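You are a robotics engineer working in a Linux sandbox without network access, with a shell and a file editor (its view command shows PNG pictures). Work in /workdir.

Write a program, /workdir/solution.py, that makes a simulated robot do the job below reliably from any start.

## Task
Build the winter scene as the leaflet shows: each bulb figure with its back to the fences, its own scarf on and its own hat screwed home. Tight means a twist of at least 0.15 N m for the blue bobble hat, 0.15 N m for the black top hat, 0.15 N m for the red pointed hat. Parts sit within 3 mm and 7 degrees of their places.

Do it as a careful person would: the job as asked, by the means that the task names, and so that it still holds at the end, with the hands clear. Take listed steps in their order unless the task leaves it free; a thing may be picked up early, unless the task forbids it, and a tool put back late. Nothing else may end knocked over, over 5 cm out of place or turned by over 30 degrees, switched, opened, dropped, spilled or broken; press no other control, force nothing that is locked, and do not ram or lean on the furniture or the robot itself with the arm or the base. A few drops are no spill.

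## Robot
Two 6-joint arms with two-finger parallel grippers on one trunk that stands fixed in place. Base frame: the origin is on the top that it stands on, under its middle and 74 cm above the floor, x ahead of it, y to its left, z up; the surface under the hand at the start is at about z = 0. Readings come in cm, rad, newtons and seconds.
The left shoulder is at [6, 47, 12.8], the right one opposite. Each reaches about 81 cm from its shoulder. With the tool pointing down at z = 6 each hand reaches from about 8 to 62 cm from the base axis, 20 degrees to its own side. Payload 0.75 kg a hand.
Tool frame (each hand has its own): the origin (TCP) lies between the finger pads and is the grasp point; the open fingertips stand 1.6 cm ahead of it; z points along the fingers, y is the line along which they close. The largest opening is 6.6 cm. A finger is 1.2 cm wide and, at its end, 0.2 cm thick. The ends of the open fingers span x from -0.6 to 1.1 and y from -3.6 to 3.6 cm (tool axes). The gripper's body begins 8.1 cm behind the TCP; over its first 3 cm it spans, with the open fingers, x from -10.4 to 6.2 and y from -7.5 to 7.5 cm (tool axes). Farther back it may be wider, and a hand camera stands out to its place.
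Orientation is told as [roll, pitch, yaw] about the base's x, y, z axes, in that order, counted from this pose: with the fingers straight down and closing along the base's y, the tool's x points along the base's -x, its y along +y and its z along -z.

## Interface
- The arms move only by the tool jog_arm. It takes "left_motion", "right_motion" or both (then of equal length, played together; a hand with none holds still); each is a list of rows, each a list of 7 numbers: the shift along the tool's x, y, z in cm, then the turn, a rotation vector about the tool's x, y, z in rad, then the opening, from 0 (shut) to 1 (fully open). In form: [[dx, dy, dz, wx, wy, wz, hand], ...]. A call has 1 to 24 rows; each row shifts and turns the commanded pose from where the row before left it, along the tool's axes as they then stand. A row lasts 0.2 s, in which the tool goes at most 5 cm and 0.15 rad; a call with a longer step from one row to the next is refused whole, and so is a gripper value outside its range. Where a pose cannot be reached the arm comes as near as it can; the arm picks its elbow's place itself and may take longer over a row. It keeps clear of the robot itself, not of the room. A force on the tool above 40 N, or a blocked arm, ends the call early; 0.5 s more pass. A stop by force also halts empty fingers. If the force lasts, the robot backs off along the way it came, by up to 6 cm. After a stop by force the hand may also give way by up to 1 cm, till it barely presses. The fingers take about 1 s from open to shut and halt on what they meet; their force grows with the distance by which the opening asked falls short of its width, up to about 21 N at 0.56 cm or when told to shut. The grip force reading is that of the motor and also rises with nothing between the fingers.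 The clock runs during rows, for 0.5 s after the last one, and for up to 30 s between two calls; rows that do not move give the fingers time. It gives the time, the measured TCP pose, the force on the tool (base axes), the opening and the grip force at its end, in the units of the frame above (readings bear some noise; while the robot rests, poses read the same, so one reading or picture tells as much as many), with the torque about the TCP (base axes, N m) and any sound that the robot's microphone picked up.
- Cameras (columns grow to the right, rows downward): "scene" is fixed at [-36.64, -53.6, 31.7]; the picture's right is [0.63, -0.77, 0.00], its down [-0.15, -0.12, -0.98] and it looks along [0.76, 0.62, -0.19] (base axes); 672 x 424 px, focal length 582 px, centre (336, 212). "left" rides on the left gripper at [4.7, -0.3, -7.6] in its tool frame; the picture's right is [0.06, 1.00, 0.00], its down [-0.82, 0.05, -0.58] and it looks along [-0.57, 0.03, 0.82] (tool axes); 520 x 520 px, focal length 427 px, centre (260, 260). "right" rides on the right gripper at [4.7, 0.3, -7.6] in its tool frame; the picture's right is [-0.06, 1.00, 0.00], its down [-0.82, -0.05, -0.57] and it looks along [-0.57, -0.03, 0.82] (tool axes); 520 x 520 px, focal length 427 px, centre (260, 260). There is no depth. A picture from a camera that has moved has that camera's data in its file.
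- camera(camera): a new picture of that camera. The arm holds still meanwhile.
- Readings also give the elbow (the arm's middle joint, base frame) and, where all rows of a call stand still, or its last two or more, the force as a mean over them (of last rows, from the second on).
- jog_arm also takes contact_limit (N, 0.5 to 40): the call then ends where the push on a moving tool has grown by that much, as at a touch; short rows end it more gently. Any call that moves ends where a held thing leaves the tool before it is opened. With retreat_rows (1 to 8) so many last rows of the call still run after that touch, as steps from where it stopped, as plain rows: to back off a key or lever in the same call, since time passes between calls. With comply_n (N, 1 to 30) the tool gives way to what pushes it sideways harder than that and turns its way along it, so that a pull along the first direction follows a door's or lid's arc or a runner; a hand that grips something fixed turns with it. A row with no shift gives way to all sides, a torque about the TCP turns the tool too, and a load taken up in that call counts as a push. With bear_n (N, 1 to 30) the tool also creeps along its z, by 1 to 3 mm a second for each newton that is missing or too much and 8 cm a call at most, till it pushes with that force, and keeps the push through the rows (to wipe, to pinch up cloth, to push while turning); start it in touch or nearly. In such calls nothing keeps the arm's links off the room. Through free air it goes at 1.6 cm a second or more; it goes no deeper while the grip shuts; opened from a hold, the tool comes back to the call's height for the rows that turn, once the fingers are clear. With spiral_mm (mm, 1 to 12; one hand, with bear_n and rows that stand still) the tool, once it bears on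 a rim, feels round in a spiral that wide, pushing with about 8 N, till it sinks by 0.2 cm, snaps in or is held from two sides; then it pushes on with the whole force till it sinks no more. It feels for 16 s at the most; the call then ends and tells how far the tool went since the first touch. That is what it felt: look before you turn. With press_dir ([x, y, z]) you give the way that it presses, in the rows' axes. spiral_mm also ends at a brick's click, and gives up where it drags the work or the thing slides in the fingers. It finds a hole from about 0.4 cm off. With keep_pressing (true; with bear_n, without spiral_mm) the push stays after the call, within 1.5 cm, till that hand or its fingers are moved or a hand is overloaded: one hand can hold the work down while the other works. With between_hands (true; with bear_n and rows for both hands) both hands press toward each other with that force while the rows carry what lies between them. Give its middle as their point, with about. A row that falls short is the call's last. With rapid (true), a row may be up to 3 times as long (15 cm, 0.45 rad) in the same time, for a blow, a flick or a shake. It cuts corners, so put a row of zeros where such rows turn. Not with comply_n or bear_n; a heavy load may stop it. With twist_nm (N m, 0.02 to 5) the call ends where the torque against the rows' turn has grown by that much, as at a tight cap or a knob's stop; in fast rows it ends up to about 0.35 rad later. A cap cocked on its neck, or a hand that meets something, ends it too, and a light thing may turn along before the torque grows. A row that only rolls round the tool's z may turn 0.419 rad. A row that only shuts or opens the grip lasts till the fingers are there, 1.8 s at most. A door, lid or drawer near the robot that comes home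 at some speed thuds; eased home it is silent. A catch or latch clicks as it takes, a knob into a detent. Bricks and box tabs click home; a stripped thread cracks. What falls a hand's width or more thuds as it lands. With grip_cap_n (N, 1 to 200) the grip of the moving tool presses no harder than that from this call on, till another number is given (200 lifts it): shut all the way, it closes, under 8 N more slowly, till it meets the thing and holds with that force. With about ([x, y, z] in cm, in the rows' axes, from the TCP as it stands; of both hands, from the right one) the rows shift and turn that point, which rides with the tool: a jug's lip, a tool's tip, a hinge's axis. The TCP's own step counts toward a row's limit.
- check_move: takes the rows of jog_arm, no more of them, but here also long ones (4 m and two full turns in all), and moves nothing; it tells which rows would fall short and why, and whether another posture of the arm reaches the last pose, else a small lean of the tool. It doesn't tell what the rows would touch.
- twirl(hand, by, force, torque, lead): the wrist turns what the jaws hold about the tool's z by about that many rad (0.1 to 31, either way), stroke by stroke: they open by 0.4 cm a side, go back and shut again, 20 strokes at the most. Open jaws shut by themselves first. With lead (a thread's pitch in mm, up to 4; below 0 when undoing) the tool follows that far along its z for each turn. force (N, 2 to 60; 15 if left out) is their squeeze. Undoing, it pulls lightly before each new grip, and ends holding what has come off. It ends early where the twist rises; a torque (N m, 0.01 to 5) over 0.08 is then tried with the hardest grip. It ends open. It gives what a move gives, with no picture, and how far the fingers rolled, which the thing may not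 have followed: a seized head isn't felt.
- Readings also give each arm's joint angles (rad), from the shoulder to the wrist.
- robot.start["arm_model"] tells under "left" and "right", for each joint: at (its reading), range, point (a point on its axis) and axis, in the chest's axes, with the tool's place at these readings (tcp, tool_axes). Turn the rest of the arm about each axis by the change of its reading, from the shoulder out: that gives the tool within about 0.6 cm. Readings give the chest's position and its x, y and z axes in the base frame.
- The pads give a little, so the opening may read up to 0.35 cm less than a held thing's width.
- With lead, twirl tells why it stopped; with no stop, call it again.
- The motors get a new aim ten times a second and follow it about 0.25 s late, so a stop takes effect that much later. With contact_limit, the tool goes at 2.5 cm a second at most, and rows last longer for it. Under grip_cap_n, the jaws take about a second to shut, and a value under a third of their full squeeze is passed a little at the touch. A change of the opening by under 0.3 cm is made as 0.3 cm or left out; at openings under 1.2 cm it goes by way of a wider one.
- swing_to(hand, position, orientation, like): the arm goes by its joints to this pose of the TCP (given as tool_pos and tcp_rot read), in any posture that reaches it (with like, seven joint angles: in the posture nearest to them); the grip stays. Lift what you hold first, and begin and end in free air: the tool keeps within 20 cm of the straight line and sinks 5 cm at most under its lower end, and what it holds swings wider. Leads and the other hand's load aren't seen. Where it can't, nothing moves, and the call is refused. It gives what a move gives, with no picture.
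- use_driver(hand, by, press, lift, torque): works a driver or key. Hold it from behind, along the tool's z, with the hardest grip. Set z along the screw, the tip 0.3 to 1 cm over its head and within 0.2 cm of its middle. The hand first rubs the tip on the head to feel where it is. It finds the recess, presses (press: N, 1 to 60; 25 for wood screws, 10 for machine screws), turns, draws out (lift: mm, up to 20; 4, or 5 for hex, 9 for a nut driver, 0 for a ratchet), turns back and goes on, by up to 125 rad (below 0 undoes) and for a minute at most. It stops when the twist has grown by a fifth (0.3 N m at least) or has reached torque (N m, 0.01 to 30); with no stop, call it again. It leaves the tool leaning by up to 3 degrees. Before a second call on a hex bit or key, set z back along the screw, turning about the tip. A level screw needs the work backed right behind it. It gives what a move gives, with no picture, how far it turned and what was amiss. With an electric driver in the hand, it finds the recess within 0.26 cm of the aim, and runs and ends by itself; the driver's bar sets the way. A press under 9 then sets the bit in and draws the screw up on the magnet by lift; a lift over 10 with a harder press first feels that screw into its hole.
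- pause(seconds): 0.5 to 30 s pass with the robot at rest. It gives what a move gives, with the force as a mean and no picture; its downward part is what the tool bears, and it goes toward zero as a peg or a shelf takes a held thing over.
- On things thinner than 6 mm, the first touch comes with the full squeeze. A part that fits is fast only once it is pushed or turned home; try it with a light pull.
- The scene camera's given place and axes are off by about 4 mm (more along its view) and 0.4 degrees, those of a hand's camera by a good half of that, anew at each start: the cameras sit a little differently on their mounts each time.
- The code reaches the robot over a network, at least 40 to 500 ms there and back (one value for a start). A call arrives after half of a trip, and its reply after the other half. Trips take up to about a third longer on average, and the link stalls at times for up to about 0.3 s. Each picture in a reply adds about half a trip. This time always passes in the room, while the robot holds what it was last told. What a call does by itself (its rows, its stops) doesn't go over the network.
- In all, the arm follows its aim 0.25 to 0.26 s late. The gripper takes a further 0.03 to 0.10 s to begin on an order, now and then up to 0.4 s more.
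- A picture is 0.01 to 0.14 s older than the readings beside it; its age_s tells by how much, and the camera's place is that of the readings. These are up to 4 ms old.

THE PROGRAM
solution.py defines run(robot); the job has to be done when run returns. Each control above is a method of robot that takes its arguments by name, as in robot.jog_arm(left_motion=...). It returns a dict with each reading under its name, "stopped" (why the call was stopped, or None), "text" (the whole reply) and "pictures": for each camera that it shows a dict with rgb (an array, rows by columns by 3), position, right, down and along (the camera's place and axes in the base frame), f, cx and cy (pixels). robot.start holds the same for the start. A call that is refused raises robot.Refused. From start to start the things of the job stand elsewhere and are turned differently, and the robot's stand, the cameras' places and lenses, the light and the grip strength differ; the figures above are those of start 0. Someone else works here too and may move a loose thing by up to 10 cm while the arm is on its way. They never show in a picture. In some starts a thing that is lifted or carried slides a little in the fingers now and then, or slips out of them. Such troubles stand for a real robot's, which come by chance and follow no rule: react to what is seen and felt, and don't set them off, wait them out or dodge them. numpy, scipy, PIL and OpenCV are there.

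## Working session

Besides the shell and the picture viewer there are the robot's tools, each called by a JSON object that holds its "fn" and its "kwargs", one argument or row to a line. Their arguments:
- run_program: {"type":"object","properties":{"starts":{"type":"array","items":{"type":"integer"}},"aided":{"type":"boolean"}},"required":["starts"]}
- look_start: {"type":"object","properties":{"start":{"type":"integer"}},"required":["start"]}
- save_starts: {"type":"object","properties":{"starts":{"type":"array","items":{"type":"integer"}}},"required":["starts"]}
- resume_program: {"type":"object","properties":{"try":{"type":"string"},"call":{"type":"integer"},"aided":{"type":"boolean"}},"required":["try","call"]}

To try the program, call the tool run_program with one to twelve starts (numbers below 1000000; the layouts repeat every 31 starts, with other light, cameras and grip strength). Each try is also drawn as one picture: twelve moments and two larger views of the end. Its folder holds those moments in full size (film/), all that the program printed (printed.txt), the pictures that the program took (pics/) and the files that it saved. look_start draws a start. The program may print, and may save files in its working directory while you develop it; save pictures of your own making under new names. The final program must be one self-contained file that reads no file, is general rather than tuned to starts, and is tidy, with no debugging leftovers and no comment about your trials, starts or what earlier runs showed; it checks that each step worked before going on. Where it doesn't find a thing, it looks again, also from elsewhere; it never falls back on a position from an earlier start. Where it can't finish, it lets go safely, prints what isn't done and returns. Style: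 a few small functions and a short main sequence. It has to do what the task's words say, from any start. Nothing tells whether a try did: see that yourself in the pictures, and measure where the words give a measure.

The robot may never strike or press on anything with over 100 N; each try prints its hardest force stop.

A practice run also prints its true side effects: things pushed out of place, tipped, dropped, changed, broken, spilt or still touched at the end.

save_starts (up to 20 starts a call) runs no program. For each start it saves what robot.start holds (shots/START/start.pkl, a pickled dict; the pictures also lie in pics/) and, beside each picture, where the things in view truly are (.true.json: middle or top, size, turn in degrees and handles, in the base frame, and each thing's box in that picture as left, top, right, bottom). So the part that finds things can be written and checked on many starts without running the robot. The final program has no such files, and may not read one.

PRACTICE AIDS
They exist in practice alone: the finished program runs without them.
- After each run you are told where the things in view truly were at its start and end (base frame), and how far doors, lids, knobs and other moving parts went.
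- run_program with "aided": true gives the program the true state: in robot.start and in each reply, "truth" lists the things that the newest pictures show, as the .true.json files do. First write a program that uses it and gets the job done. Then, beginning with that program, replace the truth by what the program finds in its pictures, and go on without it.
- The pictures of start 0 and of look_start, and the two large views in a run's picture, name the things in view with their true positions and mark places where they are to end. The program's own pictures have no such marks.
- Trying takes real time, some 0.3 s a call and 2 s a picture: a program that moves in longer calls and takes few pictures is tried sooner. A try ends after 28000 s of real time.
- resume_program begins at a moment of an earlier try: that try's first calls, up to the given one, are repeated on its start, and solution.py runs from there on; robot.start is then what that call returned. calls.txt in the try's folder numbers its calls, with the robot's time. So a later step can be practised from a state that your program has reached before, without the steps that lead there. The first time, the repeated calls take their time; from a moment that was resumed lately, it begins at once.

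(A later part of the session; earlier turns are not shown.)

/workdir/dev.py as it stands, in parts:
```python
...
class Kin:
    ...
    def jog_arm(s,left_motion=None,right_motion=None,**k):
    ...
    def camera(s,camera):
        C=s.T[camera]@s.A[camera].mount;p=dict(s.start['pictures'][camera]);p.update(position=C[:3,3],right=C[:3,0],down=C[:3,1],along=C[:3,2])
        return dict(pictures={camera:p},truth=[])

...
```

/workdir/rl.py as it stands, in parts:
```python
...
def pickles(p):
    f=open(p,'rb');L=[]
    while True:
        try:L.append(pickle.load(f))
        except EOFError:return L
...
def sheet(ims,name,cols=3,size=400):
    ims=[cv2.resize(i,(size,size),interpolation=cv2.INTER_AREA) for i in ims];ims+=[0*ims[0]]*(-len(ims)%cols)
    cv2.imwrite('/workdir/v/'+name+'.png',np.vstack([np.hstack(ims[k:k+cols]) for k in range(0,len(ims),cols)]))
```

```bash
cd /workdir && cat src/h_job.py src/k_see.py
```

```text
# ---------------------------------------------------------------- the job

ANY_TURN = tuple(range(0, 360, 15))
PAD = 0.8  # how far ahead of the TCP the fingers meet a thing
SURE = 0.75  # the merit of a fit that leaves no doubt
PITCH = 0.36 / (2 * np.pi)  # how far a hat goes down for each rad


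@dataclass(frozen=True)
class Pinch:
    """A place where the fingers may take a thing."""
    point: tuple
    width: float
    firm: bool = True  # if not, it only serves to get the thing out of a corner
    pad: float = PAD
    roll: float = 0.0  # at 0 they close across the thing's axis, at a right angle along it

    def grip(self, azimuth=0.0, pitch=0.0):
        """The thing's pose in the tool's frame."""
        return inv(pose(rot_z(azimuth) @ rot_x(self.roll) @ hand_axes(0, pitch), self.point) @ shift(z=-self.pad))


@dataclass(eq=False)
class Thing:
    """A part of the scene. Its angles are in degrees."""
    name: str
    shape: Shape
    base: "Thing" = None  # what it goes into or onto
    spot: tuple = (0, 0, 0)  # where it is put, in the base's frame
    fits: tuple = ANY_TURN  # the turns that it may have there
    depth: float = 1.1  # how far it goes down into or over its base
    thread: float = 0.0  # how much farther it is screwed
    tips: tuple = ((0, 0, 0.3),)  # the points that meet the base first
    pinches: tuple = ()  # best first
    stands: bool = True  # whether it can be stood on the table
    turns: tuple = (0,)  # turns that look different
    tilts: tuple = ()  # tilts at which it may lie about
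    least_merit: float = 0.56  # of a fit that is believed
    pose: np.ndarray = None
    last_seen: np.ndarray = None
    face_seen: bool = False
    placed: bool = False
    caught: bool = False  # whether its thread may have taken, so that its base would be lifted with it
    turned: float = 0.0  # how far it has been screwed on, in rad
    tight: bool = False
    tries: int = 0
    troubles: int = 0

    @property
    def middle(self):
        return carry(self.pose, self.shape.middle)

    @property
    def snug(self):
        """Whether it goes into a close hole, rather than loosely over a figure."""
        return self.base.shape is PLAQUE

    @property
    def sunk(self):
        return np.clip(self.turned * PITCH, 0, self.thread)

    @property
    def done(self):
        return self.placed and (self.tight or not self.thread)

    def alike(self, T):
        """The poses that are as good as this one."""
        return [T @ pose(rot_z(turn * DEG)) for turn in self.fits]

    def places(self):
        return self.alike(self.base.pose @ shift(*self.spot) @ shift(z=-self.sunk))

    def width_in(self, grip):
        pad = carry(inv(grip), PAD * UP)
        return min(self.pinches, key=lambda pinch: length(pinch.point - pad)).width

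    def jaws_for(self, grip):
        return min(self.width_in(grip) + 1.8, OPENING)

    def nearest_place(self, T):
        return min(self.places(), key=lambda place: abs(heading(inv(place) @ T)))

    def in_place(self, T, play=0.0):
        """Whether it sits in its place when it has this pose, as nearly as pictures can tell; it may lean more by the play."""
        if not self.base.placed:
            return False
        off = inv(self.nearest_place(T)) @ T
        aside, above = length(carry(off, self.shape.middle)[:2]), off[2, 3]
        upright = lean(off) < (2.8 if not self.stands else 5 if self.snug else 6) * DEG + play
        return bool(aside < 0.5 + 2 * play and abs(above) < 0.45 and upright and abs(heading(off)) < 30 * DEG)

    def settle(self):
        """Notes that it sits in its place, which then tells its pose better than pictures do."""
        self.pose, self.placed = self.nearest_place(self.pose), True

    def lose(self):
        """Notes that it is no longer where it was."""
        self.last_seen = self.last_seen if self.pose is None else self.middle
        self.pose, self.placed, self.face_seen = None, False, False

    def adopt(self, fit):
        """Takes the fit's pose if it is likely enough; returns whether it is."""
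        if fit.merit < self.least_merit:
            return False
        self.face_seen = fit.face_seen or self.face_seen and length(step_between(self.pose, fit.pose)[:3]) < 30 * DEG
        self.pose = fit.pose
        return True


def leaflet_steps(plaque):
    """The parts, step by step as the leaflet has them; the figures face the plaque's -y, away from the fences."""
    cap, ball = Pinch((0, 0, 10.2), 2.5), Pinch((0, 0, 4.4), 6.0, False)
    figures = [Thing(name, shape, plaque, (*pocket, 0.7), (0,), pinches=(cap, ball), turns=(0, 180, 90, 270), tilts=(104,))
               for name, shape, pocket in zip(("penguin", "snowman", "elf"), (PENGUIN, SNOWMAN, ELF), PLAQUE.POCKETS)]
    rims = Pinch((0, 0, 0.75), 5.55), Pinch((0, 0, 1.05), 5.55)
    scarves = [Thing(f"{paint} scarf", scarf(paint), figure, (0, 0, 6.2), depth=5.3, pinches=rims)
               for paint, figure in zip(("yellow", "red", "purple"), figures)]
    crown, bobble = Pinch((0, 0, 1.6), 3.35), Pinch((0, 0, 5.6), 1.1, False, 1.25)
    kinds = (("bobble", BOBBLE_HAT, (crown,), 100), ("top", TOP_HAT, (crown,), 97), ("pointed", POINTED_HAT, (crown, bobble), 108))
    hats = [Thing(f"{name} hat", shape, figure, (0, 0, 10.08), depth=1.4, thread=0.72, pinches=pinches, tilts=(tilt,))
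            for (name, shape, pinches, tilt), figure in zip(kinds, figures)]
    sides = (("left", -1), ("right", 1))
    rails = Pinch((0, 0, 5.15), 0.72), *(Pinch((x, 0, 4.95), 0.72) for x in (-1.4, 1.4, -3.1, 3.1))
    picket = (Pinch((0, 0, 4.0), 4.6, False, 1.35, roll * DEG) for roll in (90, -90))
    fence_pinches = (*rails, *picket)
    fences = [Thing(f"{name} fence", FENCE, plaque, (4.7 * side, 5, 0.7), (0, 180), tips=((-3, 0, 0.3), (3, 0, 0.3)),
                    pinches=fence_pinches, stands=False, turns=ANY_TURN[:12], tilts=(90,), least_merit=0.45) for name, side in sides]
    tiers = Pinch((0, 0, 7.7), 2.25), Pinch((0, 0, 3.45), 3.85)
    trees = [Thing(f"{name} tree", TREE, plaque, (12.5 * side, 4, 0.7), pinches=tiers, stands=False, tilts=(75, 102))
             for name, side in sides]
    return [figures, scarves, hats, fences, trees]


class Scene:
    """What is known of the arms and of the things on the table."""

    def __init__(self, robot):
        self.link = Link(robot)
        self.arms = [Arm(self.link, side) for side in ("left", "right")]
        self.plaque = Thing("plaque", PLAQUE, fits=(0,), pinches=(Pinch((0, -5.62, 1.85), 2.7),), placed=True)
        self.steps = leaflet_steps(self.plaque)
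        self.things = [thing for step in self.steps for thing in step]
        self.furniture, self.ground = [(UNSEEN, np.eye(4))], None

    def other(self, arm):
        return self.arms[arm is self.arms[0]]

    def riders(self, base):
        return [thing for thing in self.things if thing.base is base and thing.placed]

    def covered(self, thing):
        """Whether a scarf or a hat has been put on over it."""
        later = self.things[self.things.index(thing) + 1:]
        return any(t.base in (thing, thing.base) and not t.snug and (t.placed or t.caught) for t in later)

    def move_base(self, base, T):
        """Notes a thing's new pose; what sits on it has gone along."""
        for rider in self.riders(base):
            self.move_base(rider, T @ inv(base.pose) @ rider.pose)
        base.pose = T

    def pieces(self, without=()):
        """The shapes and poses of what stands on the table."""
        left_out = [*without, *(arm.load for arm in self.arms)]
        return self.furniture + [(t.shape, t.pose) for t in (self.plaque, *self.things) if t.pose is not None and t not in left_out]

    def around(self, thing):
        """What a hand has to keep clear of while it handles the thing."""
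        return [(TRUNK, np.eye(4))] + self.pieces([thing])

    def obstacles(self, arm):
        mate = self.other(arm)
        return self.around(None) + [piece for q in (mate.q, *mate.booked) for piece in mate.pieces(q)]

    def screens(self, arm, without=()):
        """What may hide things from this arm's camera."""
        mate = self.other(arm)
        return [p for p in self.pieces(without) if p[0] is not UNSEEN] + mate.pieces()[:5 if mate.load in without else None]

    def picture(self, arm):
        view = arm.picture()
        bases = [(ARM_BASE, shift(*a.chain.shoulder[:2])) for a in self.arms]
        view.robot = self.other(arm).pieces()[:5] + arm.pieces()[3:5] + bases
        view.tools = {a: a.tool for a in self.arms}
        return view


# ---------------------------------------------------------------- looking about

PLAQUE_GUESSES = ((32, 5, 0), (28, -10, 0), (28, 20, 0))
TABLE_POINTS = ((26, -12), (26, -32), (46, -32), (46, -12), (44, 6), (24, 6), (26, 26), (26, 46), (48, 46), (48, 26))


def calibrate_arms(scene):
    """Finds the plaque and, from its looks from many sides, the errors of both arms. Returns the views."""
    plaque, sightings, views, odd = scene.plaque, [], [], False
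    for k in range(48):
        wanting = [arm for arm in scene.arms if sum(view.arm is arm for view, *_ in sightings) < 8]
        if not wanting:
            break
        arm, own = wanting[0], [view for view in views if view.arm is wanting[0]]
        if not views or views[-1].arm is not arm:
            park(scene, scene.other(arm))
        target, distances = (PLAQUE_GUESSES[k % 3], (38,)) if plaque.pose is None else (plaque.pose[:3, 3], (32, 38))
        view = look(scene, arm, target, distances, (65, 50, 75)[k % 3] * DEG, own, [plaque])
        views += [view] if view else []
        fit = view and sight_plaque(view, plaque.pose)
        if fit:
            sightings.append((view, inv(view.pose) @ fit.pose, fit.information))
            plaque.pose, misses = calibrate(scene.arms, sightings, fit.pose)
            if misses.max() > 15:  # once, the sighting is bad; twice running, the plaque has been moved
                sightings = sightings[-1:] if odd else sightings[:-1]
                plaque.pose, _ = calibrate(scene.arms, sightings, plaque.pose)
            odd = misses.max() > 15 and not odd
    else:
        raise Trouble("the plaque is not found")
    for view in views:
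        view.place()
    for arm in scene.arms:
        arm.table_colour = table_colour([view for view, *_ in sightings if view.arm is arm], plaque.pose)
    return views


def look_at(scene, points, distances, slope, earlier=(), without=(), floor=13.0):
    """A list with a picture of the points by an empty hand: the nearer one, till it has had its turns."""
    def cost(arm):
        return length(arm.chain.shoulder - np.atleast_2d(points)[0]) + 25 * max(sum(view.arm is arm for view in earlier) - 2, 0)

    for arm in sorted(scene.arms, key=cost):
        mate = scene.other(arm)
        for make_way in () if arm.load else (False,) if mate.load else (False, True):
            if make_way:
                park(scene, mate)
            view = look(scene, arm, points, distances, slope * DEG, earlier, without, floor)
            if view:
                return [view]
    return []


def look_over(scene, spots):
    """Two pictures of each of these spots on the table."""
    views = []
    for x, y in spots:
        first = look_at(scene, (x, y, 3), (34, 40), 70, (), scene.things)
        views += first + look_at(scene, (x, y, 3), (34, 40), 50, first, scene.things)
    return views


def find_in(scene, thing, views, near):
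    """Finds the thing in the views, first near a point and then anywhere; returns whether it is found."""
    fit = find(thing, views, scene.pieces(), near, 18)
    if fit.merit < SURE + 0.05:
        fit = max(fit, find(thing, views, scene.pieces()), key=lambda fit: fit.merit)
    return thing.adopt(fit)


def survey(scene):
    """Looks over the whole table and finds what is on it, the most striking things first."""
    views = calibrate_arms(scene) + look_over(scene, TABLE_POINTS)
    views += [view for y in (-8, 18) for view in look_at(scene, (58, y, 8), (46,), 35)]
    (penguin, snowman, elf), scarves, (bobble_hat, top_hat, pointed_hat), fences, trees = scene.steps
    scene.ground, scene.furniture = Ground(views), []
    found = [thing.middle for thing in scarves if thing.adopt(find(thing, views, scene.pieces()))]
    scene.furniture = scene.ground.furniture(views, np.median(found or [(30, -20, 0)], 0))
    for thing in (bobble_hat, pointed_hat, *trees, elf, snowman, penguin, top_hat, *fences):
        _, board_pose = scene.furniture[0 if thing.snug else 1]
        find_in(scene, thing, views, board_pose[:3, 3])


def follow_plaque(scene):
    """Looks whether the plaque has been moved, and notes where it then lies."""
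    plaque, views = scene.plaque, []
    for _ in range(5):
        new = look_at(scene, carry(plaque.pose, PLAQUE.rim[::12] + 0.2 * UP), (38, 45), 65, views, [plaque])
        fit = new and sight_plaque(new[0], plaque.pose, scene.pieces([plaque]))
        if fit:
            flat = fit_outline(PLAQUE, flattened(fit.pose), new, doubt(0.05, 1, 0.0005, 0.01), scene.pieces([plaque])).pose
            if length(carry(flat, PLAQUE.rim) - carry(plaque.pose, PLAQUE.rim)).max() > 0.5:
                scene.move_base(plaque, flat)
            return
        views += new
    raise Trouble("the plaque is not seen")


def inspect(scene, thing):
    """Looks closely at a thing, at a figure till its face shows; returns whether it is about where it was thought to be."""
    views, others, there = [], scene.pieces([thing]), False
    for count in range(1, 7):
        points = carry(thing.pose, thing.shape.points[::len(thing.shape.points) // 10])
        views += look_at(scene, points, (24, 30, 37), 45, views, [thing, thing.base, *scene.riders(thing)])
        if count > 1 and views:
            fit = find_near(thing, views, others)
            if fit.merit < SURE + 0.2 and thing.middle[2] < 7:
                fit = max(fit, find(thing, views, others, thing.middle, 3.5), key=lambda fit: fit.merit)
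            there = thing.adopt(fit)
            faceless = thing.shape.marks and lean(thing.pose) < 45 * DEG and not thing.face_seen
            if (fit.merit > SURE or count > 3) and not (there and faceless):
                break
    return there


def locate(scene, thing):
    """Makes sure where a thing is; one that is gone is sought near where it was, then all over the table."""
    if thing.pose is not None and inspect(scene, thing):
        return
    thing.lose()
    for near in (None,) if thing.last_seen is None else (thing.last_seen, None):
        views = look_over(scene, TABLE_POINTS if near is None else near[:2] + grid((-5, 5), (-5, 5)))
        if thing.adopt(find(thing, views, scene.pieces(), near, 16)) and inspect(scene, thing):
            return
        thing.lose()
    raise Trouble(f"the {thing.name} is not found")


def last_look(scene, arm, thing):
    """Corrects the thing's pose by what the hand sees that is about to take it. One picture tells nothing of distance."""
    view, others = scene.picture(arm), scene.pieces([thing])
    across = axes_along(thing.middle - view.eye)[:, :2]
    guesses = [shift(*across @ step) @ thing.pose for step in grid(*[(0, -0.45, 0.45)] * 2)]
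    fits = [fit_outline(thing.shape, T, [view], doubt(0.01, 0.1), others, (12, 8, 5, 3)) for T in guesses]
    masked = masks_for(thing, thing.pose, [view], others)
    for fit in fits:
        fit.likeness = likeness(thing.shape, fit.pose[None], masked)[0]
    moves = [(carry(fit.pose, thing.shape.middle) - thing.middle) @ across for fit in fits]
    fit, move = max(zip(fits, moves), key=lambda pair: pair[0].support + pair[0].likeness - 0.3 * pair[1] @ pair[1])
    if fit.likeness < 0.05 and fit.support < 0.4:
        raise Trouble(f"the {thing.name} is no longer where it was")
    thing.pose = shift(*across @ move) @ thing.pose
    return fit


def lined_up(scene, base, views, others, focus):
    """Finds where the plaque or a figure now stands, and returns the views corrected so that each has it just there."""
    upright = doubt(0.02, 0.3, 0.0005, 0.01) if base is scene.plaque else doubt(0.01, 0.15, 0.004, 0.02)
    fit = fit_outline(base.shape, base.pose, views, upright, others, (9, 7, 5, 3, 3))
    if not fit.good(30, 0.3):
        raise Trouble(f"the {base.name} is no longer where it was")
    scene.move_base(base, fit.pose)
    fits = [fit_outline(base.shape, base.pose, [view], doubt(0.25 * DEG, 0.1), others, (5, 3, 2, 2), focus=focus) for view in views]
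    return [view.moved(base.pose @ inv(fit.pose)) for view, fit in zip(views, fits)]


def fit_load(arm, views, others, turn, move):
    """The fit of what the arm holds, which may have slid by about this much; it is truest at the tips."""
    shape, guess = arm.load.shape, arm.tool @ arm.grip
    masked = [(view, view.unexplained(view.robot[1:3])) for view in views]
    fit = max((fit_outline(shape, guess, views, doubt(2 * turn, 2 * move), others, (9, 7, 5, 4, 3, 2), start)
               for start in poses_near(shape, guess, masked, turn, move)), key=lambda fit: fit.count)
    fit.pose = fit_outline(shape, fit.pose, views, doubt(0.15, 0.3, 0.004), others, (4, 3, 2, 2),
                           focus=carry(fit.pose, arm.load.tips)).pose
    return fit


def sight_load(scene, arm, base=None):
    """Measures how the held thing lies in the fingers, as seen against the base that it is to go into or onto."""
    thing, T, views = arm.load, arm.tool @ arm.grip, []
    points = np.r_[carry(T, thing.shape.points[::len(thing.shape.points) // 12]), [T[:3, 3] - UP] * 6]
    for turn, move in ((0.1, 0.4), (0.3, 1.0)):
        for _ in range(2):
            views += look_at(scene, points, (19, 24, 30, 38), 28, views, [thing, base], 7.5)
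        arm.check_load()
        seen = views + [scene.picture(arm)]
        if base:
            seen = lined_up(scene, base, seen, scene.pieces([scene.plaque, base]) + [(thing.shape, T)], carry(T, thing.tips) - UP)
        seen = [view.moved(arm.tool @ inv(view.tools[arm])) for view in seen]
        fit = fit_load(arm, seen, scene.pieces([scene.plaque]), turn, move)
        if fit.good(50, 0.38):
            arm.grip = inv(arm.tool) @ fit.pose
            return
    raise Unseen(f"the {thing.name} is not seen well in the fingers")


def review(scene):
    """Looks over what has been placed; what is in doubt no longer counts as placed."""
    follow_plaque(scene)
    views = []
    for x in (-8, 8, -8, 8):
        views += look_at(scene, carry(scene.plaque.pose, (x, 0, 7)), (32, 38), 45, views, scene.things)
    for thing in scene.things:
        if thing.placed:
            thing.settle()
    for thing in scene.things:
        if thing.placed and not scene.covered(thing):
            fit = find_near(thing, views, scene.pieces([thing]))
            thing.placed = fit.merit > SURE and thing.in_place(fit.pose)
```

```bash
cd /workdir && cat > exp/peek.py <<'E'
def run(robot):
    r=robot.start
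    print({k:r[k] for k in r if k.startswith('left_') or k=='time_s'})
    print(r['text'][-600:])
    for c in ('scene','left'):
        r=robot.camera(camera=c)
        print([(t['name'],t['centre'],t['yaw'],t['tilt']) for t in r['truth'] if any(w in t['name'] for w in('penguin','bobble','plaque'))])
E
cp exp/peek.py solution.py
```

```text
(no output)
```

{"fn": "resume_program", "kwargs": {
  "try": "046_start42",
  "call": 566,
  "aided": true
}}

```text
start 42: the program ran to its end; ended at 1281 s after 2 calls; force stops 0; side effects: snow hat0 is still touched; picture: runs/047_start42/film.png
truly, at the start (base frame, cm): pale blue plaque middle [28.5, 12.5, 0.9], turned -22.0 degrees; penguin bulb middle [44.0, 42.5, 6.6], turned -90.0 degrees; yellow scarf ring middle [31.0, -25.3, 2.0], turned 90.0 degrees; snowman bulb middle [44.0, 35.0, 6.6], turned 0.0 degrees; red scarf ring middle [31.0, -9.7, 2.0], turned 90.0 degrees; elf bulb middle [44.0, 50.0, 6.6], turned -90.0 degrees; purple scarf ring middle [31.0, -17.5, 2.0], turned 90.0 degrees; wooden fir tree middle [35.0, 50.5, 5.7], turned 90.0 degrees; craft stick fence middle [28.0, 48.5, 4.0], turned -90.0 degrees; wooden fir tree middle [33.2, 32.9, 5.7], turned -122.0 degrees; craft stick fence middle [28.0, 36.5, 4.0], turned -90.0 degrees; blue bobble hat middle [40.5, -15.4, 3.1], turned 124.0 degrees; black top hat middle [49.5, -23.9, 2.5], turned -115.0 degrees; red pointed hat middle [47.2, -6.9, 2.0], turned 156.0 degrees; figure board middle [37.0, 42.5, 1.2], turned -90.0 degrees; hat board middle [37.0, -17.5, 0.8], turned -90.0 degrees
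truly, at the end (base frame, cm): pale blue plaque middle [28.6, 12.5, 0.9], turned -22.0 degrees; penguin bulb middle [19.2, 13.3, 6.5], turned -25.0 degrees; yellow scarf ring middle [19.2, 13.2, 7.5], turned 112.0 degrees; snowman bulb middle [27.6, 9.8, 6.5], turned -22.0 degrees; red scarf ring middle [27.5, 9.8, 7.4], turned 2.0 degrees; elf bulb middle [35.9, 6.4, 6.5], turned -22.0 degrees; purple scarf ring middle [35.8, 6.5, 7.4], turned 76.0 degrees; wooden fir tree middle [35.0, 50.5, 5.7], turned 90.0 degrees; craft stick fence middle [28.0, 48.5, 4.0], turned -90.0 degrees; wooden fir tree middle [33.2, 32.9, 5.7], turned -122.0 degrees; craft stick fence middle [28.0, 36.5, 4.0], turned -90.0 degrees; blue bobble hat middle [19.2, 13.2, 12.4], turned 76.0 degrees; black top hat middle [49.5, -23.9, 2.5], turned -115.0 degrees; red pointed hat middle [47.2, -6.8, 2.0], turned 156.0 degrees; yellow t-shirt middle [43.2, -41.9, 3.1], its own corners (two of the hem, then the upper outer ends) [[44.3, -45.1, 0.9], [45.0, -42.5, 0.1], [51.8, -36.1, 0.1], [33.2, -44.6, 0.2]], the middle of its top edge [41.5, -37.5, 0.2], 21% lying open; figure board middle [37.0, 42.5, 1.2], turned -90.0 degrees
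{'time_s': 1279.4, 'left_tool_pos': [19.71, 12.93, 12.82], 'left_tcp_rot': [0.033, -0.042, -0.569], 'left_force': [0.1, 1.4, 0.3], 'left_ft_torque': [-0.12, -0.02, -0.09], 'left_grip_width': 3.36, 'left_grip_force': 32.8, 'left_joint angles': [1.215, 0.07, 0.0, 1.826, -0.052, 1.234, 0.663], 'left_elbow': [8.81, 39.5, 42.3]}
eft_elbow: [8.81, 39.5, 42.3]
right_tool_pos: [31.62, -45.15, 29.69]
right_tcp_rot: [-0.021, -0.367, 0.026]
right_force: [-0.2, 0.4, -0.6]
right_ft_torque: [-0.01, 0.0, -0.02]
right_grip_width: 5.13
right_grip_force: 0.1
right_joint angles: [0.113, -0.552, 0.0, 1.89, -0.052, 1.438, 0.087]
right_elbow: [-4.6, -48.21, 41.49]
left joints allow a turn about the tool's z of: [3.665, -2.269]
chest position: [0.01, -0.02, 12.79]
chest axes: [[1.0, 0.0, 0.0], [0.0, 1.0, 0.0], [0.0, 0.0, 1.0]]
stopped in row 19 (left hand): the torque grew by the amount asked; the commanded pose is now the measured one
[('pale blue plaque', [28.6, 12.5, 0.9], -22.0, 0), ('penguin bulb', [19.2, 13.3, 6.5], -25.0, 0), ('blue bobble hat', [19.2, 13.2, 12.4], 76.0, 0)]
[('pale blue plaque', [28.6, 12.5, 0.9], -22.0, 0), ('penguin bulb', [19.2, 13.3, 6.5], -25.0, 0), ('blue bobble hat', [19.2, 13.2, 12.4], 76.0, 0)]
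```

{"fn": "resume_program", "kwargs": {
  "try": "046_start42",
  "call": 569,
  "aided": true
}}

```text
start 42: the program ran to its end; ended at 1285 s after 2 calls; force stops 0; side effects: none; picture: runs/048_start42/film.png
truly, at the start (base frame, cm): pale blue plaque middle [28.5, 12.5, 0.9], turned -22.0 degrees; penguin bulb middle [44.0, 42.5, 6.6], turned -90.0 degrees; yellow scarf ring middle [31.0, -25.3, 2.0], turned 90.0 degrees; snowman bulb middle [44.0, 35.0, 6.6], turned 0.0 degrees; red scarf ring middle [31.0, -9.7, 2.0], turned 90.0 degrees; elf bulb middle [44.0, 50.0, 6.6], turned -90.0 degrees; purple scarf ring middle [31.0, -17.5, 2.0], turned 90.0 degrees; wooden fir tree middle [35.0, 50.5, 5.7], turned 90.0 degrees; craft stick fence middle [28.0, 48.5, 4.0], turned -90.0 degrees; wooden fir tree middle [33.2, 32.9, 5.7], turned -122.0 degrees; craft stick fence middle [28.0, 36.5, 4.0], turned -90.0 degrees; blue bobble hat middle [40.5, -15.4, 3.1], turned 124.0 degrees; black top hat middle [49.5, -23.9, 2.5], turned -115.0 degrees; red pointed hat middle [47.2, -6.9, 2.0], turned 156.0 degrees; figure board middle [37.0, 42.5, 1.2], turned -90.0 degrees; hat board middle [37.0, -17.5, 0.8], turned -90.0 degrees
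truly, at the end (base frame, cm): pale blue plaque middle [28.6, 12.5, 0.9], turned -22.0 degrees; penguin bulb middle [17.9, 11.5, 7.6], turned -25.0 degrees; yellow scarf ring middle [17.9, 11.4, 8.5], turned 112.0 degrees; snowman bulb middle [27.6, 9.8, 6.5], turned -22.0 degrees; red scarf ring middle [27.5, 9.8, 7.4], turned 2.0 degrees; elf bulb middle [35.9, 6.4, 6.5], turned -22.0 degrees; purple scarf ring middle [35.8, 6.5, 7.4], turned 76.0 degrees; wooden fir tree middle [35.0, 50.5, 5.7], turned 90.0 degrees; craft stick fence middle [28.0, 48.5, 4.0], turned -90.0 degrees; wooden fir tree middle [33.2, 32.9, 5.7], turned -122.0 degrees; craft stick fence middle [28.0, 36.5, 4.0], turned -90.0 degrees; blue bobble hat middle [17.9, 11.5, 13.5], turned 76.0 degrees; black top hat middle [49.5, -23.9, 2.5], turned -115.0 degrees; red pointed hat middle [47.2, -6.8, 2.0], turned 156.0 degrees; yellow t-shirt middle [43.2, -41.9, 3.1], its own corners (two of the hem, then the upper outer ends) [[44.3, -45.1, 0.9], [45.0, -42.5, 0.1], [51.8, -36.1, 0.1], [33.2, -44.6, 0.2]], the middle of its top edge [41.5, -37.5, 0.2], 21% lying open; figure board middle [37.0, 42.5, 1.2], turned -90.0 degrees
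{'time_s': 1284.0, 'left_tool_pos': [19.65, 12.9, 17.04], 'left_tcp_rot': [0.033, -0.035, -0.564], 'left_force': [0.2, -0.4, -3.4], 'left_ft_torque': [-0.09, -0.03, -0.05], 'left_grip_width': 5.16, 'left_grip_force': 0.1, 'left_joint angles': [1.216, 0.038, 0.0, 1.719, -0.049, 1.379, 0.661], 'left_elbow': [8.51, 40.3, 42.6]}
eft_grip_width: 5.16
left_grip_force: 0.1
left_joint angles: [1.216, 0.038, 0.0, 1.719, -0.049, 1.379, 0.661]
left_elbow: [8.51, 40.3, 42.6]
right_tool_pos: [31.62, -45.15, 29.69]
right_tcp_rot: [-0.021, -0.367, 0.026]
right_force: [-0.2, 0.4, -0.6]
right_ft_torque: [-0.01, 0.0, -0.02]
right_grip_width: 5.13
right_grip_force: 0.1
right_joint angles: [0.113, -0.552, 0.0, 1.89, -0.052, 1.438, 0.087]
right_elbow: [-4.6, -48.21, 41.49]
left joints allow a turn about the tool's z of: [3.665, -2.269]
chest position: [0.01, -0.02, 12.79]
chest axes: [[1.0, 0.0, 0.0], [0.0, 1.0, 0.0], [0.0, 0.0, 1.0]]
[('pale blue plaque', [28.6, 12.5, 0.9], -22.0, 0), ('penguin bulb', [17.9, 11.5, 7.6], -25.0, 0), ('blue bobble hat', [17.9, 11.5, 13.5], 76.0, 0)]
[('pale blue plaque', [28.6, 12.5, 0.9], -22.0, 0), ('penguin bulb', [17.9, 11.5, 7.6], -25.0, 0), ('blue bobble hat', [17.9, 11.5, 13.5], 76.0, 0)]
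```

{"fn": "resume_program", "kwargs": {
  "try": "046_start42",
  "call": 568,
  "aided": true
}}

```text
start 42: the program ran to its end; ended at 1283 s after 2 calls; force stops 0; side effects: snow hat0 is still touched; picture: runs/049_start42/film.png
truly, at the start (base frame, cm): pale blue plaque middle [28.5, 12.5, 0.9], turned -22.0 degrees; penguin bulb middle [44.0, 42.5, 6.6], turned -90.0 degrees; yellow scarf ring middle [31.0, -25.3, 2.0], turned 90.0 degrees; snowman bulb middle [44.0, 35.0, 6.6], turned 0.0 degrees; red scarf ring middle [31.0, -9.7, 2.0], turned 90.0 degrees; elf bulb middle [44.0, 50.0, 6.6], turned -90.0 degrees; purple scarf ring middle [31.0, -17.5, 2.0], turned 90.0 degrees; wooden fir tree middle [35.0, 50.5, 5.7], turned 90.0 degrees; craft stick fence middle [28.0, 48.5, 4.0], turned -90.0 degrees; wooden fir tree middle [33.2, 32.9, 5.7], turned -122.0 degrees; craft stick fence middle [28.0, 36.5, 4.0], turned -90.0 degrees; blue bobble hat middle [40.5, -15.4, 3.1], turned 124.0 degrees; black top hat middle [49.5, -23.9, 2.5], turned -115.0 degrees; red pointed hat middle [47.2, -6.9, 2.0], turned 156.0 degrees; figure board middle [37.0, 42.5, 1.2], turned -90.0 degrees; hat board middle [37.0, -17.5, 0.8], turned -90.0 degrees
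truly, at the end (base frame, cm): pale blue plaque middle [28.6, 12.5, 0.9], turned -22.0 degrees; penguin bulb middle [18.9, 13.0, 6.7], turned -22.0 degrees; yellow scarf ring middle [18.9, 12.8, 7.7], turned 115.0 degrees; snowman bulb middle [27.6, 9.8, 6.5], turned -22.0 degrees; red scarf ring middle [27.5, 9.8, 7.4], turned 2.0 degrees; elf bulb middle [35.9, 6.4, 6.5], turned -22.0 degrees; purple scarf ring middle [35.8, 6.5, 7.4], turned 76.0 degrees; wooden fir tree middle [35.0, 50.5, 5.7], turned 90.0 degrees; craft stick fence middle [28.0, 48.5, 4.0], turned -90.0 degrees; wooden fir tree middle [33.2, 32.9, 5.7], turned -122.0 degrees; craft stick fence middle [28.0, 36.5, 4.0], turned -90.0 degrees; blue bobble hat middle [18.6, 12.6, 12.6], turned 78.0 degrees; black top hat middle [49.5, -23.9, 2.5], turned -115.0 degrees; red pointed hat middle [47.2, -6.8, 2.0], turned 156.0 degrees; yellow t-shirt middle [43.2, -41.9, 3.1], its own corners (two of the hem, then the upper outer ends) [[44.3, -45.1, 0.9], [45.0, -42.5, 0.1], [51.8, -36.1, 0.1], [33.2, -44.6, 0.2]], the middle of its top edge [41.5, -37.5, 0.2], 21% lying open; figure board middle [37.0, 42.5, 1.2], turned -90.0 degrees
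{'time_s': 1281.8, 'left_tool_pos': [19.71, 12.94, 12.81], 'left_tcp_rot': [0.033, -0.04, -0.569], 'left_force': [0.5, -0.1, -0.1], 'left_mean force': [0.02, -0.22, -0.51], 'left_ft_torque': [-0.06, -0.05, 0.0], 'left_grip_width': 5.13, 'left_grip_force': 0.0, 'left_joint angles': [1.215, 0.07, 0.0, 1.826, -0.052, 1.234, 0.663], 'left_elbow': [8.8, 39.48, 42.29]}
0
left_joint angles: [1.215, 0.07, 0.0, 1.826, -0.052, 1.234, 0.663]
left_elbow: [8.8, 39.48, 42.29]
right_tool_pos: [31.64, -45.13, 29.71]
right_tcp_rot: [-0.021, -0.366, 0.026]
right_force: [-0.1, 0.1, -0.2]
right_mean force: [0.25, 0.03, -0.21]
right_ft_torque: [-0.03, -0.04, -0.04]
right_grip_width: 5.13
right_grip_force: 0.0
right_joint angles: [0.113, -0.552, 0.0, 1.89, -0.052, 1.438, 0.087]
right_elbow: [-4.6, -48.19, 41.47]
left joints allow a turn about the tool's z of: [3.665, -2.269]
chest position: [0.01, -0.02, 12.79]
chest axes: [[1.0, 0.0, 0.0], [0.0, 1.0, 0.0], [0.0, 0.0, 1.0]]
[('pale blue plaque', [28.6, 12.5, 0.9], -22.0, 0), ('penguin bulb', [18.9, 13.0, 6.7], -22.0, 4), ('blue bobble hat', [18.6, 12.6, 12.6], 78.0, 4)]
[('pale blue plaque', [28.6, 12.5, 0.9], -22.0, 0), ('penguin bulb', [18.9, 13.0, 6.7], -22.0, 4), ('blue bobble hat', [18.6, 12.6, 12.6], 78.0, 4)]
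```

```bash
cd /workdir && ls runs/049_start42/pics runs/047_start42/pics; python - <<'E'
from rl import *
import glob
ims=[cv2.imread(glob.glob(f'runs/{r}_start42/pics/*left.png')[-1]) for r in ('047','049','048')]
sheet(ims,'a',3,520)
for d in sorted(glob.glob('runs/046_*')):
    L=pickles(d+'/log.pkl')
    o={}
    for l in L:
        for s,(n,g) in l['loads'].items():
            o.setdefault((s,n),[]).append((l['read'][s+'_grip_force'],l['read'][s+'_grip_width']))
    print(d,{k[0][0]+' '+k[1]:tuple(np.median(v,0).round(2)) for k,v in o.items() if 'hat' in k[1]})
E
grep -h turned runs/046*/out.txt | cut -c1-120
```

```text
runs/047_start42/pics:
624_scene.json
624_scene.png
625_left.json
625_left.png

runs/049_start42/pics:
627_scene.json
627_scene.png
628_left.json
628_left.png
runs/046_start41 {'r bobble hat': (np.float64(33.2), np.float64(3.49)), 'r top hat': (np.float64(33.2), np.float64(3.32)), 'r pointed hat': (np.float64(32.9), np.float64(3.47))}
runs/046_start42 {'r bobble hat': (np.float64(32.9), np.float64(3.31))}
runs/046_start49 {'r bobble hat': (np.float64(29.85), np.float64(3.5)), 'r top hat': (np.float64(30.2), np.float64(3.39)), 'r pointed hat': (np.float64(30.1), np.float64(3.44)), 'l pointed hat': (np.float64(29.85), np.float64(3.42))}
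runs/046_start52 {'r bobble hat': (np.float64(27.0), np.float64(3.37)), 'r top hat': (np.float64(26.95), np.float64(3.47)), 'r pointed hat': (np.float64(26.9), np.float64(3.35))}
runs/046_start56 {'r bobble hat': (np.float64(32.65), np.float64(3.34)), 'r top hat': (np.float64(33.3), np.float64(3.31)), 'r pointed hat': (np.float64(33.35), np.float64(3.48))}
runs/046_start58 {'r bobble hat': (np.float64(30.05), np.float64(3.46)), 'r top hat': (np.float64(30.3), np.float64(3.35)), 'r pointed hat': (np.float64(29.75), np.float64(3.39))}
runs/046_start59 {'r bobble hat': (np.float64(33.6), np.float64(3.32)), 'r top hat': (np.float64(32.75), np.float64(3.48)), 'r pointed hat': (np.float64(33.2), np.float64(3.48))}
runs/046_start60 {'r bobble hat': (np.float64(32.1), np.float64(3.48)), 'r top hat': (np.float64(32.05), np.float64(3.48)), 'r pointed hat': (np.float64(31.95), np.float64(3.44))}
 1394   turned 0.75 of 1.92 -> 12.2 left True [' w3.32 tq0.12', '! w3.33 tq-0.10']
 1408   turned 0.40 of 0.45 -> 12.6 left True ['! w3.33 tq-0.10', '! w3.33 tq0.09']
 1632   turned 0.95 of 1.92 -> 12.4 left True [' w3.45 tq0.14', '! w3.37 tq0.01']
 1645   turned 0.24 of 0.45 -> 12.7 left True ['! w3.37 tq0.01', '! w3.32 tq0.06']
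 1838   turned 0.72 of 1.92 -> 12.2 left True [' w3.33 tq0.12', '! w3.33 tq-0.11']
 1854   turned 0.35 of 0.45 -> 12.5 left True ['! w3.33 tq-0.11', '! w3.33 tq0.02']
 1264   turned 0.92 of 1.92 -> 12.4 left True [' w3.48 tq0.10', '! w3.48 tq-0.04']
 1281   turned 0.31 of 0.45 -> 12.7 left True ['! w3.48 tq-0.04', '! w3.36 tq-0.09']
 1114   turned 1.04 of 1.92 -> 12.5 right True [' w3.50 tq0.10', '! w3.50 tq-0.09']
 1126   turned 0.23 of 0.45 -> 12.7 right True ['! w3.50 tq-0.09', '! w3.33 tq-0.06']
 1363   turned 0.90 of 1.92 -> 12.4 left True [' w3.47 tq0.11', '! w3.47 tq-0.06']
 1378   turned 0.29 of 0.45 -> 12.7 left True ['! w3.47 tq-0.06', '! w3.33 tq-0.07']
 1699   turned 1.14 of 1.92 -> 12.6 left True [' w3.36 tq0.16', '! w3.33 tq-0.06']
 1714   turned 0.32 of 0.45 -> 12.9 left True ['! w3.33 tq-0.06', '! w3.36 tq0.06']
 1025   turned 0.75 of 1.92 -> 12.2 left True [' w3.33 tq0.17', '! w3.34 tq-0.08']
 1041   turned 0.42 of 0.45 -> 12.6 left True ['! w3.34 tq-0.08', '! w3.34 tq-0.12']
 1266   turned 0.97 of 1.92 -> 12.4 left True [' w3.33 tq0.16', '! w3.34 tq-0.10']
 1280   turned 0.44 of 0.45 -> 12.9 left False ['! w3.34 tq-0.10', ' w3.34 tq0.12']
 1288   turned 0.10 of 1.92 -> 13.0 left True [' w3.34 tq0.12', '! w3.45 tq-0.06']
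 1297   turned 0.08 of 0.45 -> 13.0 left True ['! w3.45 tq-0.06', '! w3.35 tq0.10']
 1502   turned 0.85 of 1.92 -> 12.3 left True [' w3.34 tq0.12', '! w3.34 tq-0.09']
 1516   turned 0.44 of 0.45 -> 12.8 left False ['! w3.34 tq-0.09', ' w3.34 tq0.40']
 1526   turned 0.43 of 1.92 -> 13.2 left True [' w3.34 tq0.40', '! w3.33 tq-0.09']
 1534   turned 0.06 of 0.45 -> 13.2 left True ['! w3.33 tq-0.09', '! w3.47 tq0.09']
  931   turned 0.96 of 1.92 -> 12.4 left True [' w3.48 tq0.12', '! w3.46 tq-0.09']
  946   turned 0.38 of 0.45 -> 12.8 left True ['! w3.46 tq-0.09', '! w3.33 tq0.11']
 1148   turned 0.85 of 1.92 -> 12.3 left True [' w3.33 tq0.14', '! w3.33 tq-0.06']
 1162   turned 0.30 of 0.45 -> 12.6 left True ['! w3.33 tq-0.06', '! w3.33 tq-0.07']
 1353   turned 0.72 of 1.92 -> 12.1 left True [' w3.31 tq0.17', '! w3.33 tq-0.10']
 1367   turned 0.28 of 0.45 -> 12.4 left True ['! w3.33 tq-0.10', '! w3.31 tq-0.07']
 1517   turned 0.83 of 1.92 -> 12.3 left True [' w3.35 tq0.13', '! w3.35 tq-0.05']
 1531   turned 0.22 of 0.45 -> 12.5 left True ['! w3.35 tq-0.05', '! w3.33 tq0.10']
 1766   turned 0.86 of 1.92 -> 12.3 left True [' w3.43 tq0.12', '! w3.33 tq-0.08']
 1783   turned 0.43 of 0.45 -> 12.8 left False ['! w3.33 tq-0.08', ' w3.33 tq0.35']
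 1792   turned 0.05 of 1.92 -> 12.8 left True [' w3.33 tq0.35', '! w3.47 tq-0.13']
 1802   turned 0.03 of 0.45 -> 12.8 left True ['! w3.47 tq-0.13', '! w3.37 tq-0.02']
 2045   turned 0.88 of 1.92 -> 12.4 right True [' w3.35 tq0.10', '! w3.35 tq-0.10']
 2062   turned 0.43 of 0.45 -> 12.8 right False ['! w3.35 tq-0.10', ' w3.35 tq0.38']
 2072   turned 0.03 of 1.92 -> 12.8 right True [' w3.35 tq0.38', '! w3.50 tq-0.11']
 2082   turned 0.08 of 0.45 -> 12.9 right True ['! w3.50 tq-0.11', '! w3.44 tq0.12']
 1210   turned 0.88 of 1.92 -> 12.4 left True [' w3.32 tq0.10', '! w3.32 tq-0.08']
 1224   turned 0.32 of 0.45 -> 12.7 left True ['! w3.32 tq-0.08', '! w3.32 tq0.05']
 1454   turned 1.30 of 1.92 -> 12.8 left True [' w3.32 tq0.12', '! w3.32 tq-0.06']
 1700   turned 1.09 of 1.92 -> 12.6 left True [' w3.48 tq0.11', '! w3.48 tq-0.07']
 1714   turned 0.25 of 0.45 -> 12.8 left True ['! w3.48 tq-0.07', '! w3.32 tq-0.02']
 1758   turned 0.09 of 1.92 -> 12.9 left True ['! w3.32 tq-0.02', '! w3.32 tq-0.10']
 1772   turned 0.23 of 0.45 -> 13.1 left True ['! w3.32 tq-0.10', '! w3.32 tq-0.05']
 1047   turned 0.94 of 1.92 -> 12.4 left True [' w3.33 tq0.18', '! w3.33 tq-0.11']
 1063   turned 0.43 of 0.45 -> 12.8 left False ['! w3.33 tq-0.11', ' w3.33 tq0.40']
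 1071   turned 0.07 of 1.92 -> 12.9 left True [' w3.33 tq0.40', '! w3.48 tq-0.09']
 1080   turned 0.06 of 0.45 -> 13.0 left True ['! w3.48 tq-0.09', '! w3.48 tq0.11']
 1297   turned 1.15 of 1.92 -> 12.6 left True [' w3.33 tq0.18', '! w3.37 tq-0.11']
 1308   turned 0.15 of 0.45 -> 12.8 left True ['! w3.37 tq-0.11', '! w3.40 tq0.03']
 1521   turned 0.98 of 1.92 -> 12.4 left True [' w3.33 tq0.14', '! w3.33 tq-0.06']
 1537   turned 0.44 of 0.45 -> 12.9 left False ['! w3.33 tq-0.06', ' w3.33 tq0.36']
 1545   turned 0.03 of 1.92 -> 12.9 left True [' w3.33 tq0.36', '! w3.48 tq-0.08']
 1553   turned 0.06 of 0.45 -> 13.0 left True ['! w3.48 tq-0.08', '! w3.48 tq-0.08']
```

View /workdir/v/a.png

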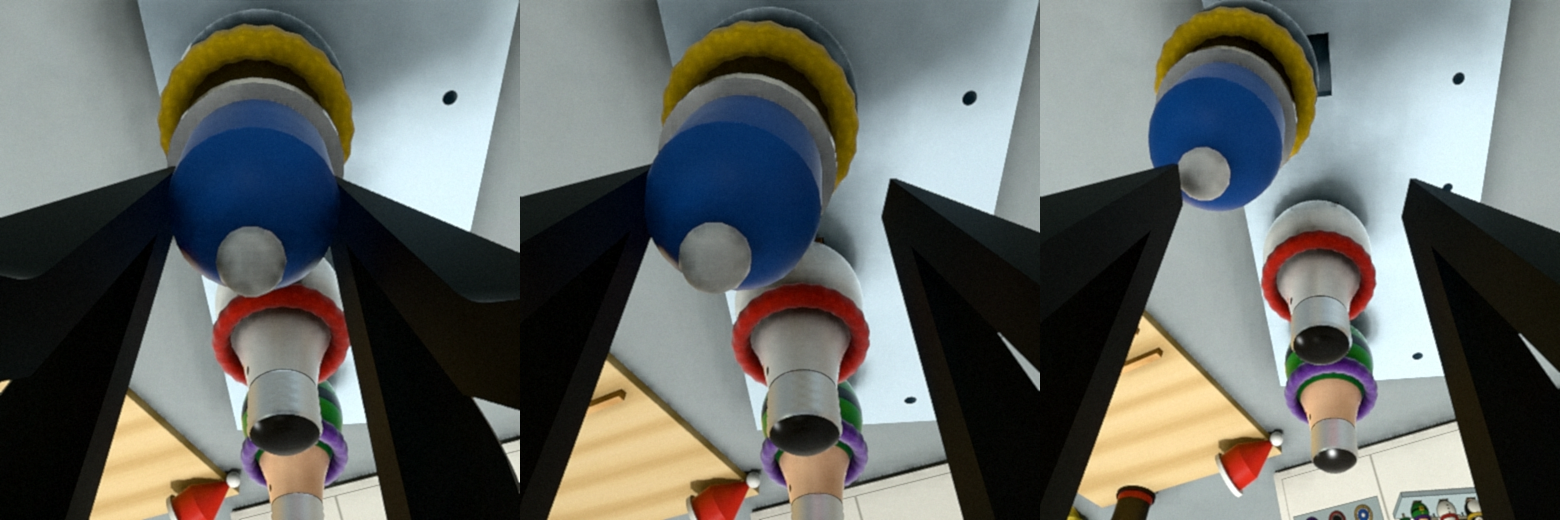

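```bash
cd /workdir && cat > exp/peek.py <<'E'
def run(robot):
    def show(tag,r):
        c=robot.camera(camera='scene')
        print(tag,r['left_grip_width'],r['left_tool_pos'],r['left_force'],r['left_ft_torque'],[(t['centre'],t['yaw'],t['tilt']) for t in c['truth'] if any(w in t['name'] for w in('bobble',))])
    def jog(w,n=1,d=(0,0,0,0,0,0),**k):
        r=robot.jog_arm(left_motion=[[*d,w/6.6]]*n,**k);show((w,d),r)
    jog(0);jog(5.15);jog(0);jog(5.15)
    jog(0);jog(0,4,(0,0,0,0,0,-0.02));jog(5.15)
    jog(0);jog(0,4,(0,0,0,0,0,-0.02));jog(5.15)
E
cp exp/peek.py solution.py
```

```text
(no output)
```

{"fn": "resume_program", "kwargs": {
  "try": "046_start42",
  "call": 568,
  "aided": true
}}

```text
start 42: the program ran to its end; ended at 1301 s after 20 calls; force stops 0; side effects: snow hat0 is still touched; picture: runs/050_start42/film.png
truly, at the start (base frame, cm): pale blue plaque middle [28.5, 12.5, 0.9], turned -22.0 degrees; penguin bulb middle [44.0, 42.5, 6.6], turned -90.0 degrees; yellow scarf ring middle [31.0, -25.3, 2.0], turned 90.0 degrees; snowman bulb middle [44.0, 35.0, 6.6], turned 0.0 degrees; red scarf ring middle [31.0, -9.7, 2.0], turned 90.0 degrees; elf bulb middle [44.0, 50.0, 6.6], turned -90.0 degrees; purple scarf ring middle [31.0, -17.5, 2.0], turned 90.0 degrees; wooden fir tree middle [35.0, 50.5, 5.7], turned 90.0 degrees; craft stick fence middle [28.0, 48.5, 4.0], turned -90.0 degrees; wooden fir tree middle [33.2, 32.9, 5.7], turned -122.0 degrees; craft stick fence middle [28.0, 36.5, 4.0], turned -90.0 degrees; blue bobble hat middle [40.5, -15.4, 3.1], turned 124.0 degrees; black top hat middle [49.5, -23.9, 2.5], turned -115.0 degrees; red pointed hat middle [47.2, -6.9, 2.0], turned 156.0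 degrees; figure board middle [37.0, 42.5, 1.2], turned -90.0 degrees; hat board middle [37.0, -17.5, 0.8], turned -90.0 degrees
truly, at the end (base frame, cm): pale blue plaque middle [28.6, 12.5, 0.9], turned -22.0 degrees; penguin bulb middle [19.0, 12.9, 6.6], turned -22.0 degrees; yellow scarf ring middle [18.9, 12.8, 7.6], turned 115.0 degrees; snowman bulb middle [27.6, 9.8, 6.5], turned -22.0 degrees; red scarf ring middle [27.5, 9.8, 7.4], turned 2.0 degrees; elf bulb middle [35.9, 6.4, 6.5], turned -22.0 degrees; purple scarf ring middle [35.8, 6.5, 7.4], turned 76.0 degrees; wooden fir tree middle [35.0, 50.5, 5.7], turned 90.0 degrees; craft stick fence middle [28.0, 48.5, 4.0], turned -90.0 degrees; wooden fir tree middle [33.2, 32.9, 5.7], turned -122.0 degrees; craft stick fence middle [28.0, 36.5, 4.0], turned -90.0 degrees; blue bobble hat middle [18.8, 12.4, 12.5], turned 80.0 degrees; black top hat middle [49.5, -23.9, 2.5], turned -115.0 degrees; red pointed hat middle [47.2, -6.8, 2.0], turned 156.0 degrees; yellow t-shirt middle [43.2, -41.9, 3.1], its own corners (two of the hem, then the upper outer ends) [[44.3, -45.1, 0.9], [45.0, -42.5, 0.1], [51.8, -36.1, 0.1], [33.2, -44.6, 0.2]], the middle of its top edge [41.5, -37.5, 0.2], 21% lying open; figure board middle [37.0, 42.5, 1.2], turned -90.0 degrees
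(0, (0, 0, 0, 0, 0, 0)) 3.36 [19.72, 12.95, 12.81] [-0.4, 1.8, -0.1] [-0.06, -0.05, 0.04] [([19.1, 13.3, 12.4], 78.0, 0)]
(5.15, (0, 0, 0, 0, 0, 0)) 5.16 [19.72, 12.96, 12.82] [-0.5, 2.0, -0.3] [-0.07, -0.1, 0.03] [([18.6, 12.6, 12.6], 78.0, 4)]
(0, (0, 0, 0, 0, 0, 0)) 3.36 [19.73, 12.97, 12.82] [-0.1, 2.0, 0.2] [-0.06, -0.08, 0.05] [([19.1, 13.3, 12.4], 78.0, 0)]
(5.15, (0, 0, 0, 0, 0, 0)) 5.16 [19.73, 12.97, 12.82] [0.0, 3.7, -1.1] [-0.03, -0.06, -0.04] [([18.6, 12.6, 12.6], 78.0, 4)]
(0, (0, 0, 0, 0, 0, 0)) 3.36 [19.73, 12.97, 12.83] [-1.1, 2.6, -0.7] [-0.11, -0.09, -0.02] [([19.1, 13.4, 12.4], 78.0, 0)]
(0, (0, 0, 0, 0, 0, -0.02)) 3.36 [19.77, 13.04, 12.74] [0.7, 1.6, -0.1] [-0.09, -0.04, -0.35] [([19.1, 13.4, 12.4], 82.0, 1)]
(5.15, (0, 0, 0, 0, 0, 0)) 5.16 [19.75, 13.05, 12.75] [-0.3, 2.9, -0.8] [-0.06, -0.1, -0.11] [([18.8, 12.6, 12.5], 79.0, 4)]
(0, (0, 0, 0, 0, 0, 0)) 3.36 [19.76, 13.01, 12.75] [0.1, -1.2, 2.0] [0.15, 0.12, -0.06] [([19.2, 13.3, 12.4], 79.0, 0)]
(0, (0, 0, 0, 0, 0, -0.02)) 3.36 [19.72, 13.02, 12.74] [0.4, -0.2, 1.9] [0.17, 0.14, -0.35] [([19.1, 13.3, 12.4], 83.0, 0)]
(5.15, (0, 0, 0, 0, 0, 0)) 5.16 [19.59, 12.97, 12.75] [-1.5, 1.4, -0.8] [0.04, -0.03, -0.09] [([18.8, 12.4, 12.5], 80.0, 5)]
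```

```bash
cd /workdir && cat > exp/peek.py <<'E'
def run(robot):
    def show(tag,r):
        c=robot.camera(camera='scene')
        print(tag,r['left_grip_width'],r['left_tool_pos'],r['left_force'],r['left_ft_torque'],[(t['centre'],t['yaw'],t['tilt']) for t in c['truth'] if any(w in t['name'] for w in('bobble',))])
    def jog(w,n=1,d=(0,0,0,0,0,0),**k):
        r=robot.jog_arm(left_motion=[[*d,w/6.6]]*n,**k);show((w,d),r)
    jog(3.9)
    for _ in range(5):jog(3.9,4,(0,0,0,0,0,-0.025))
    jog(5.15)
E
cp exp/peek.py solution.py
```

```text
(no output)
```

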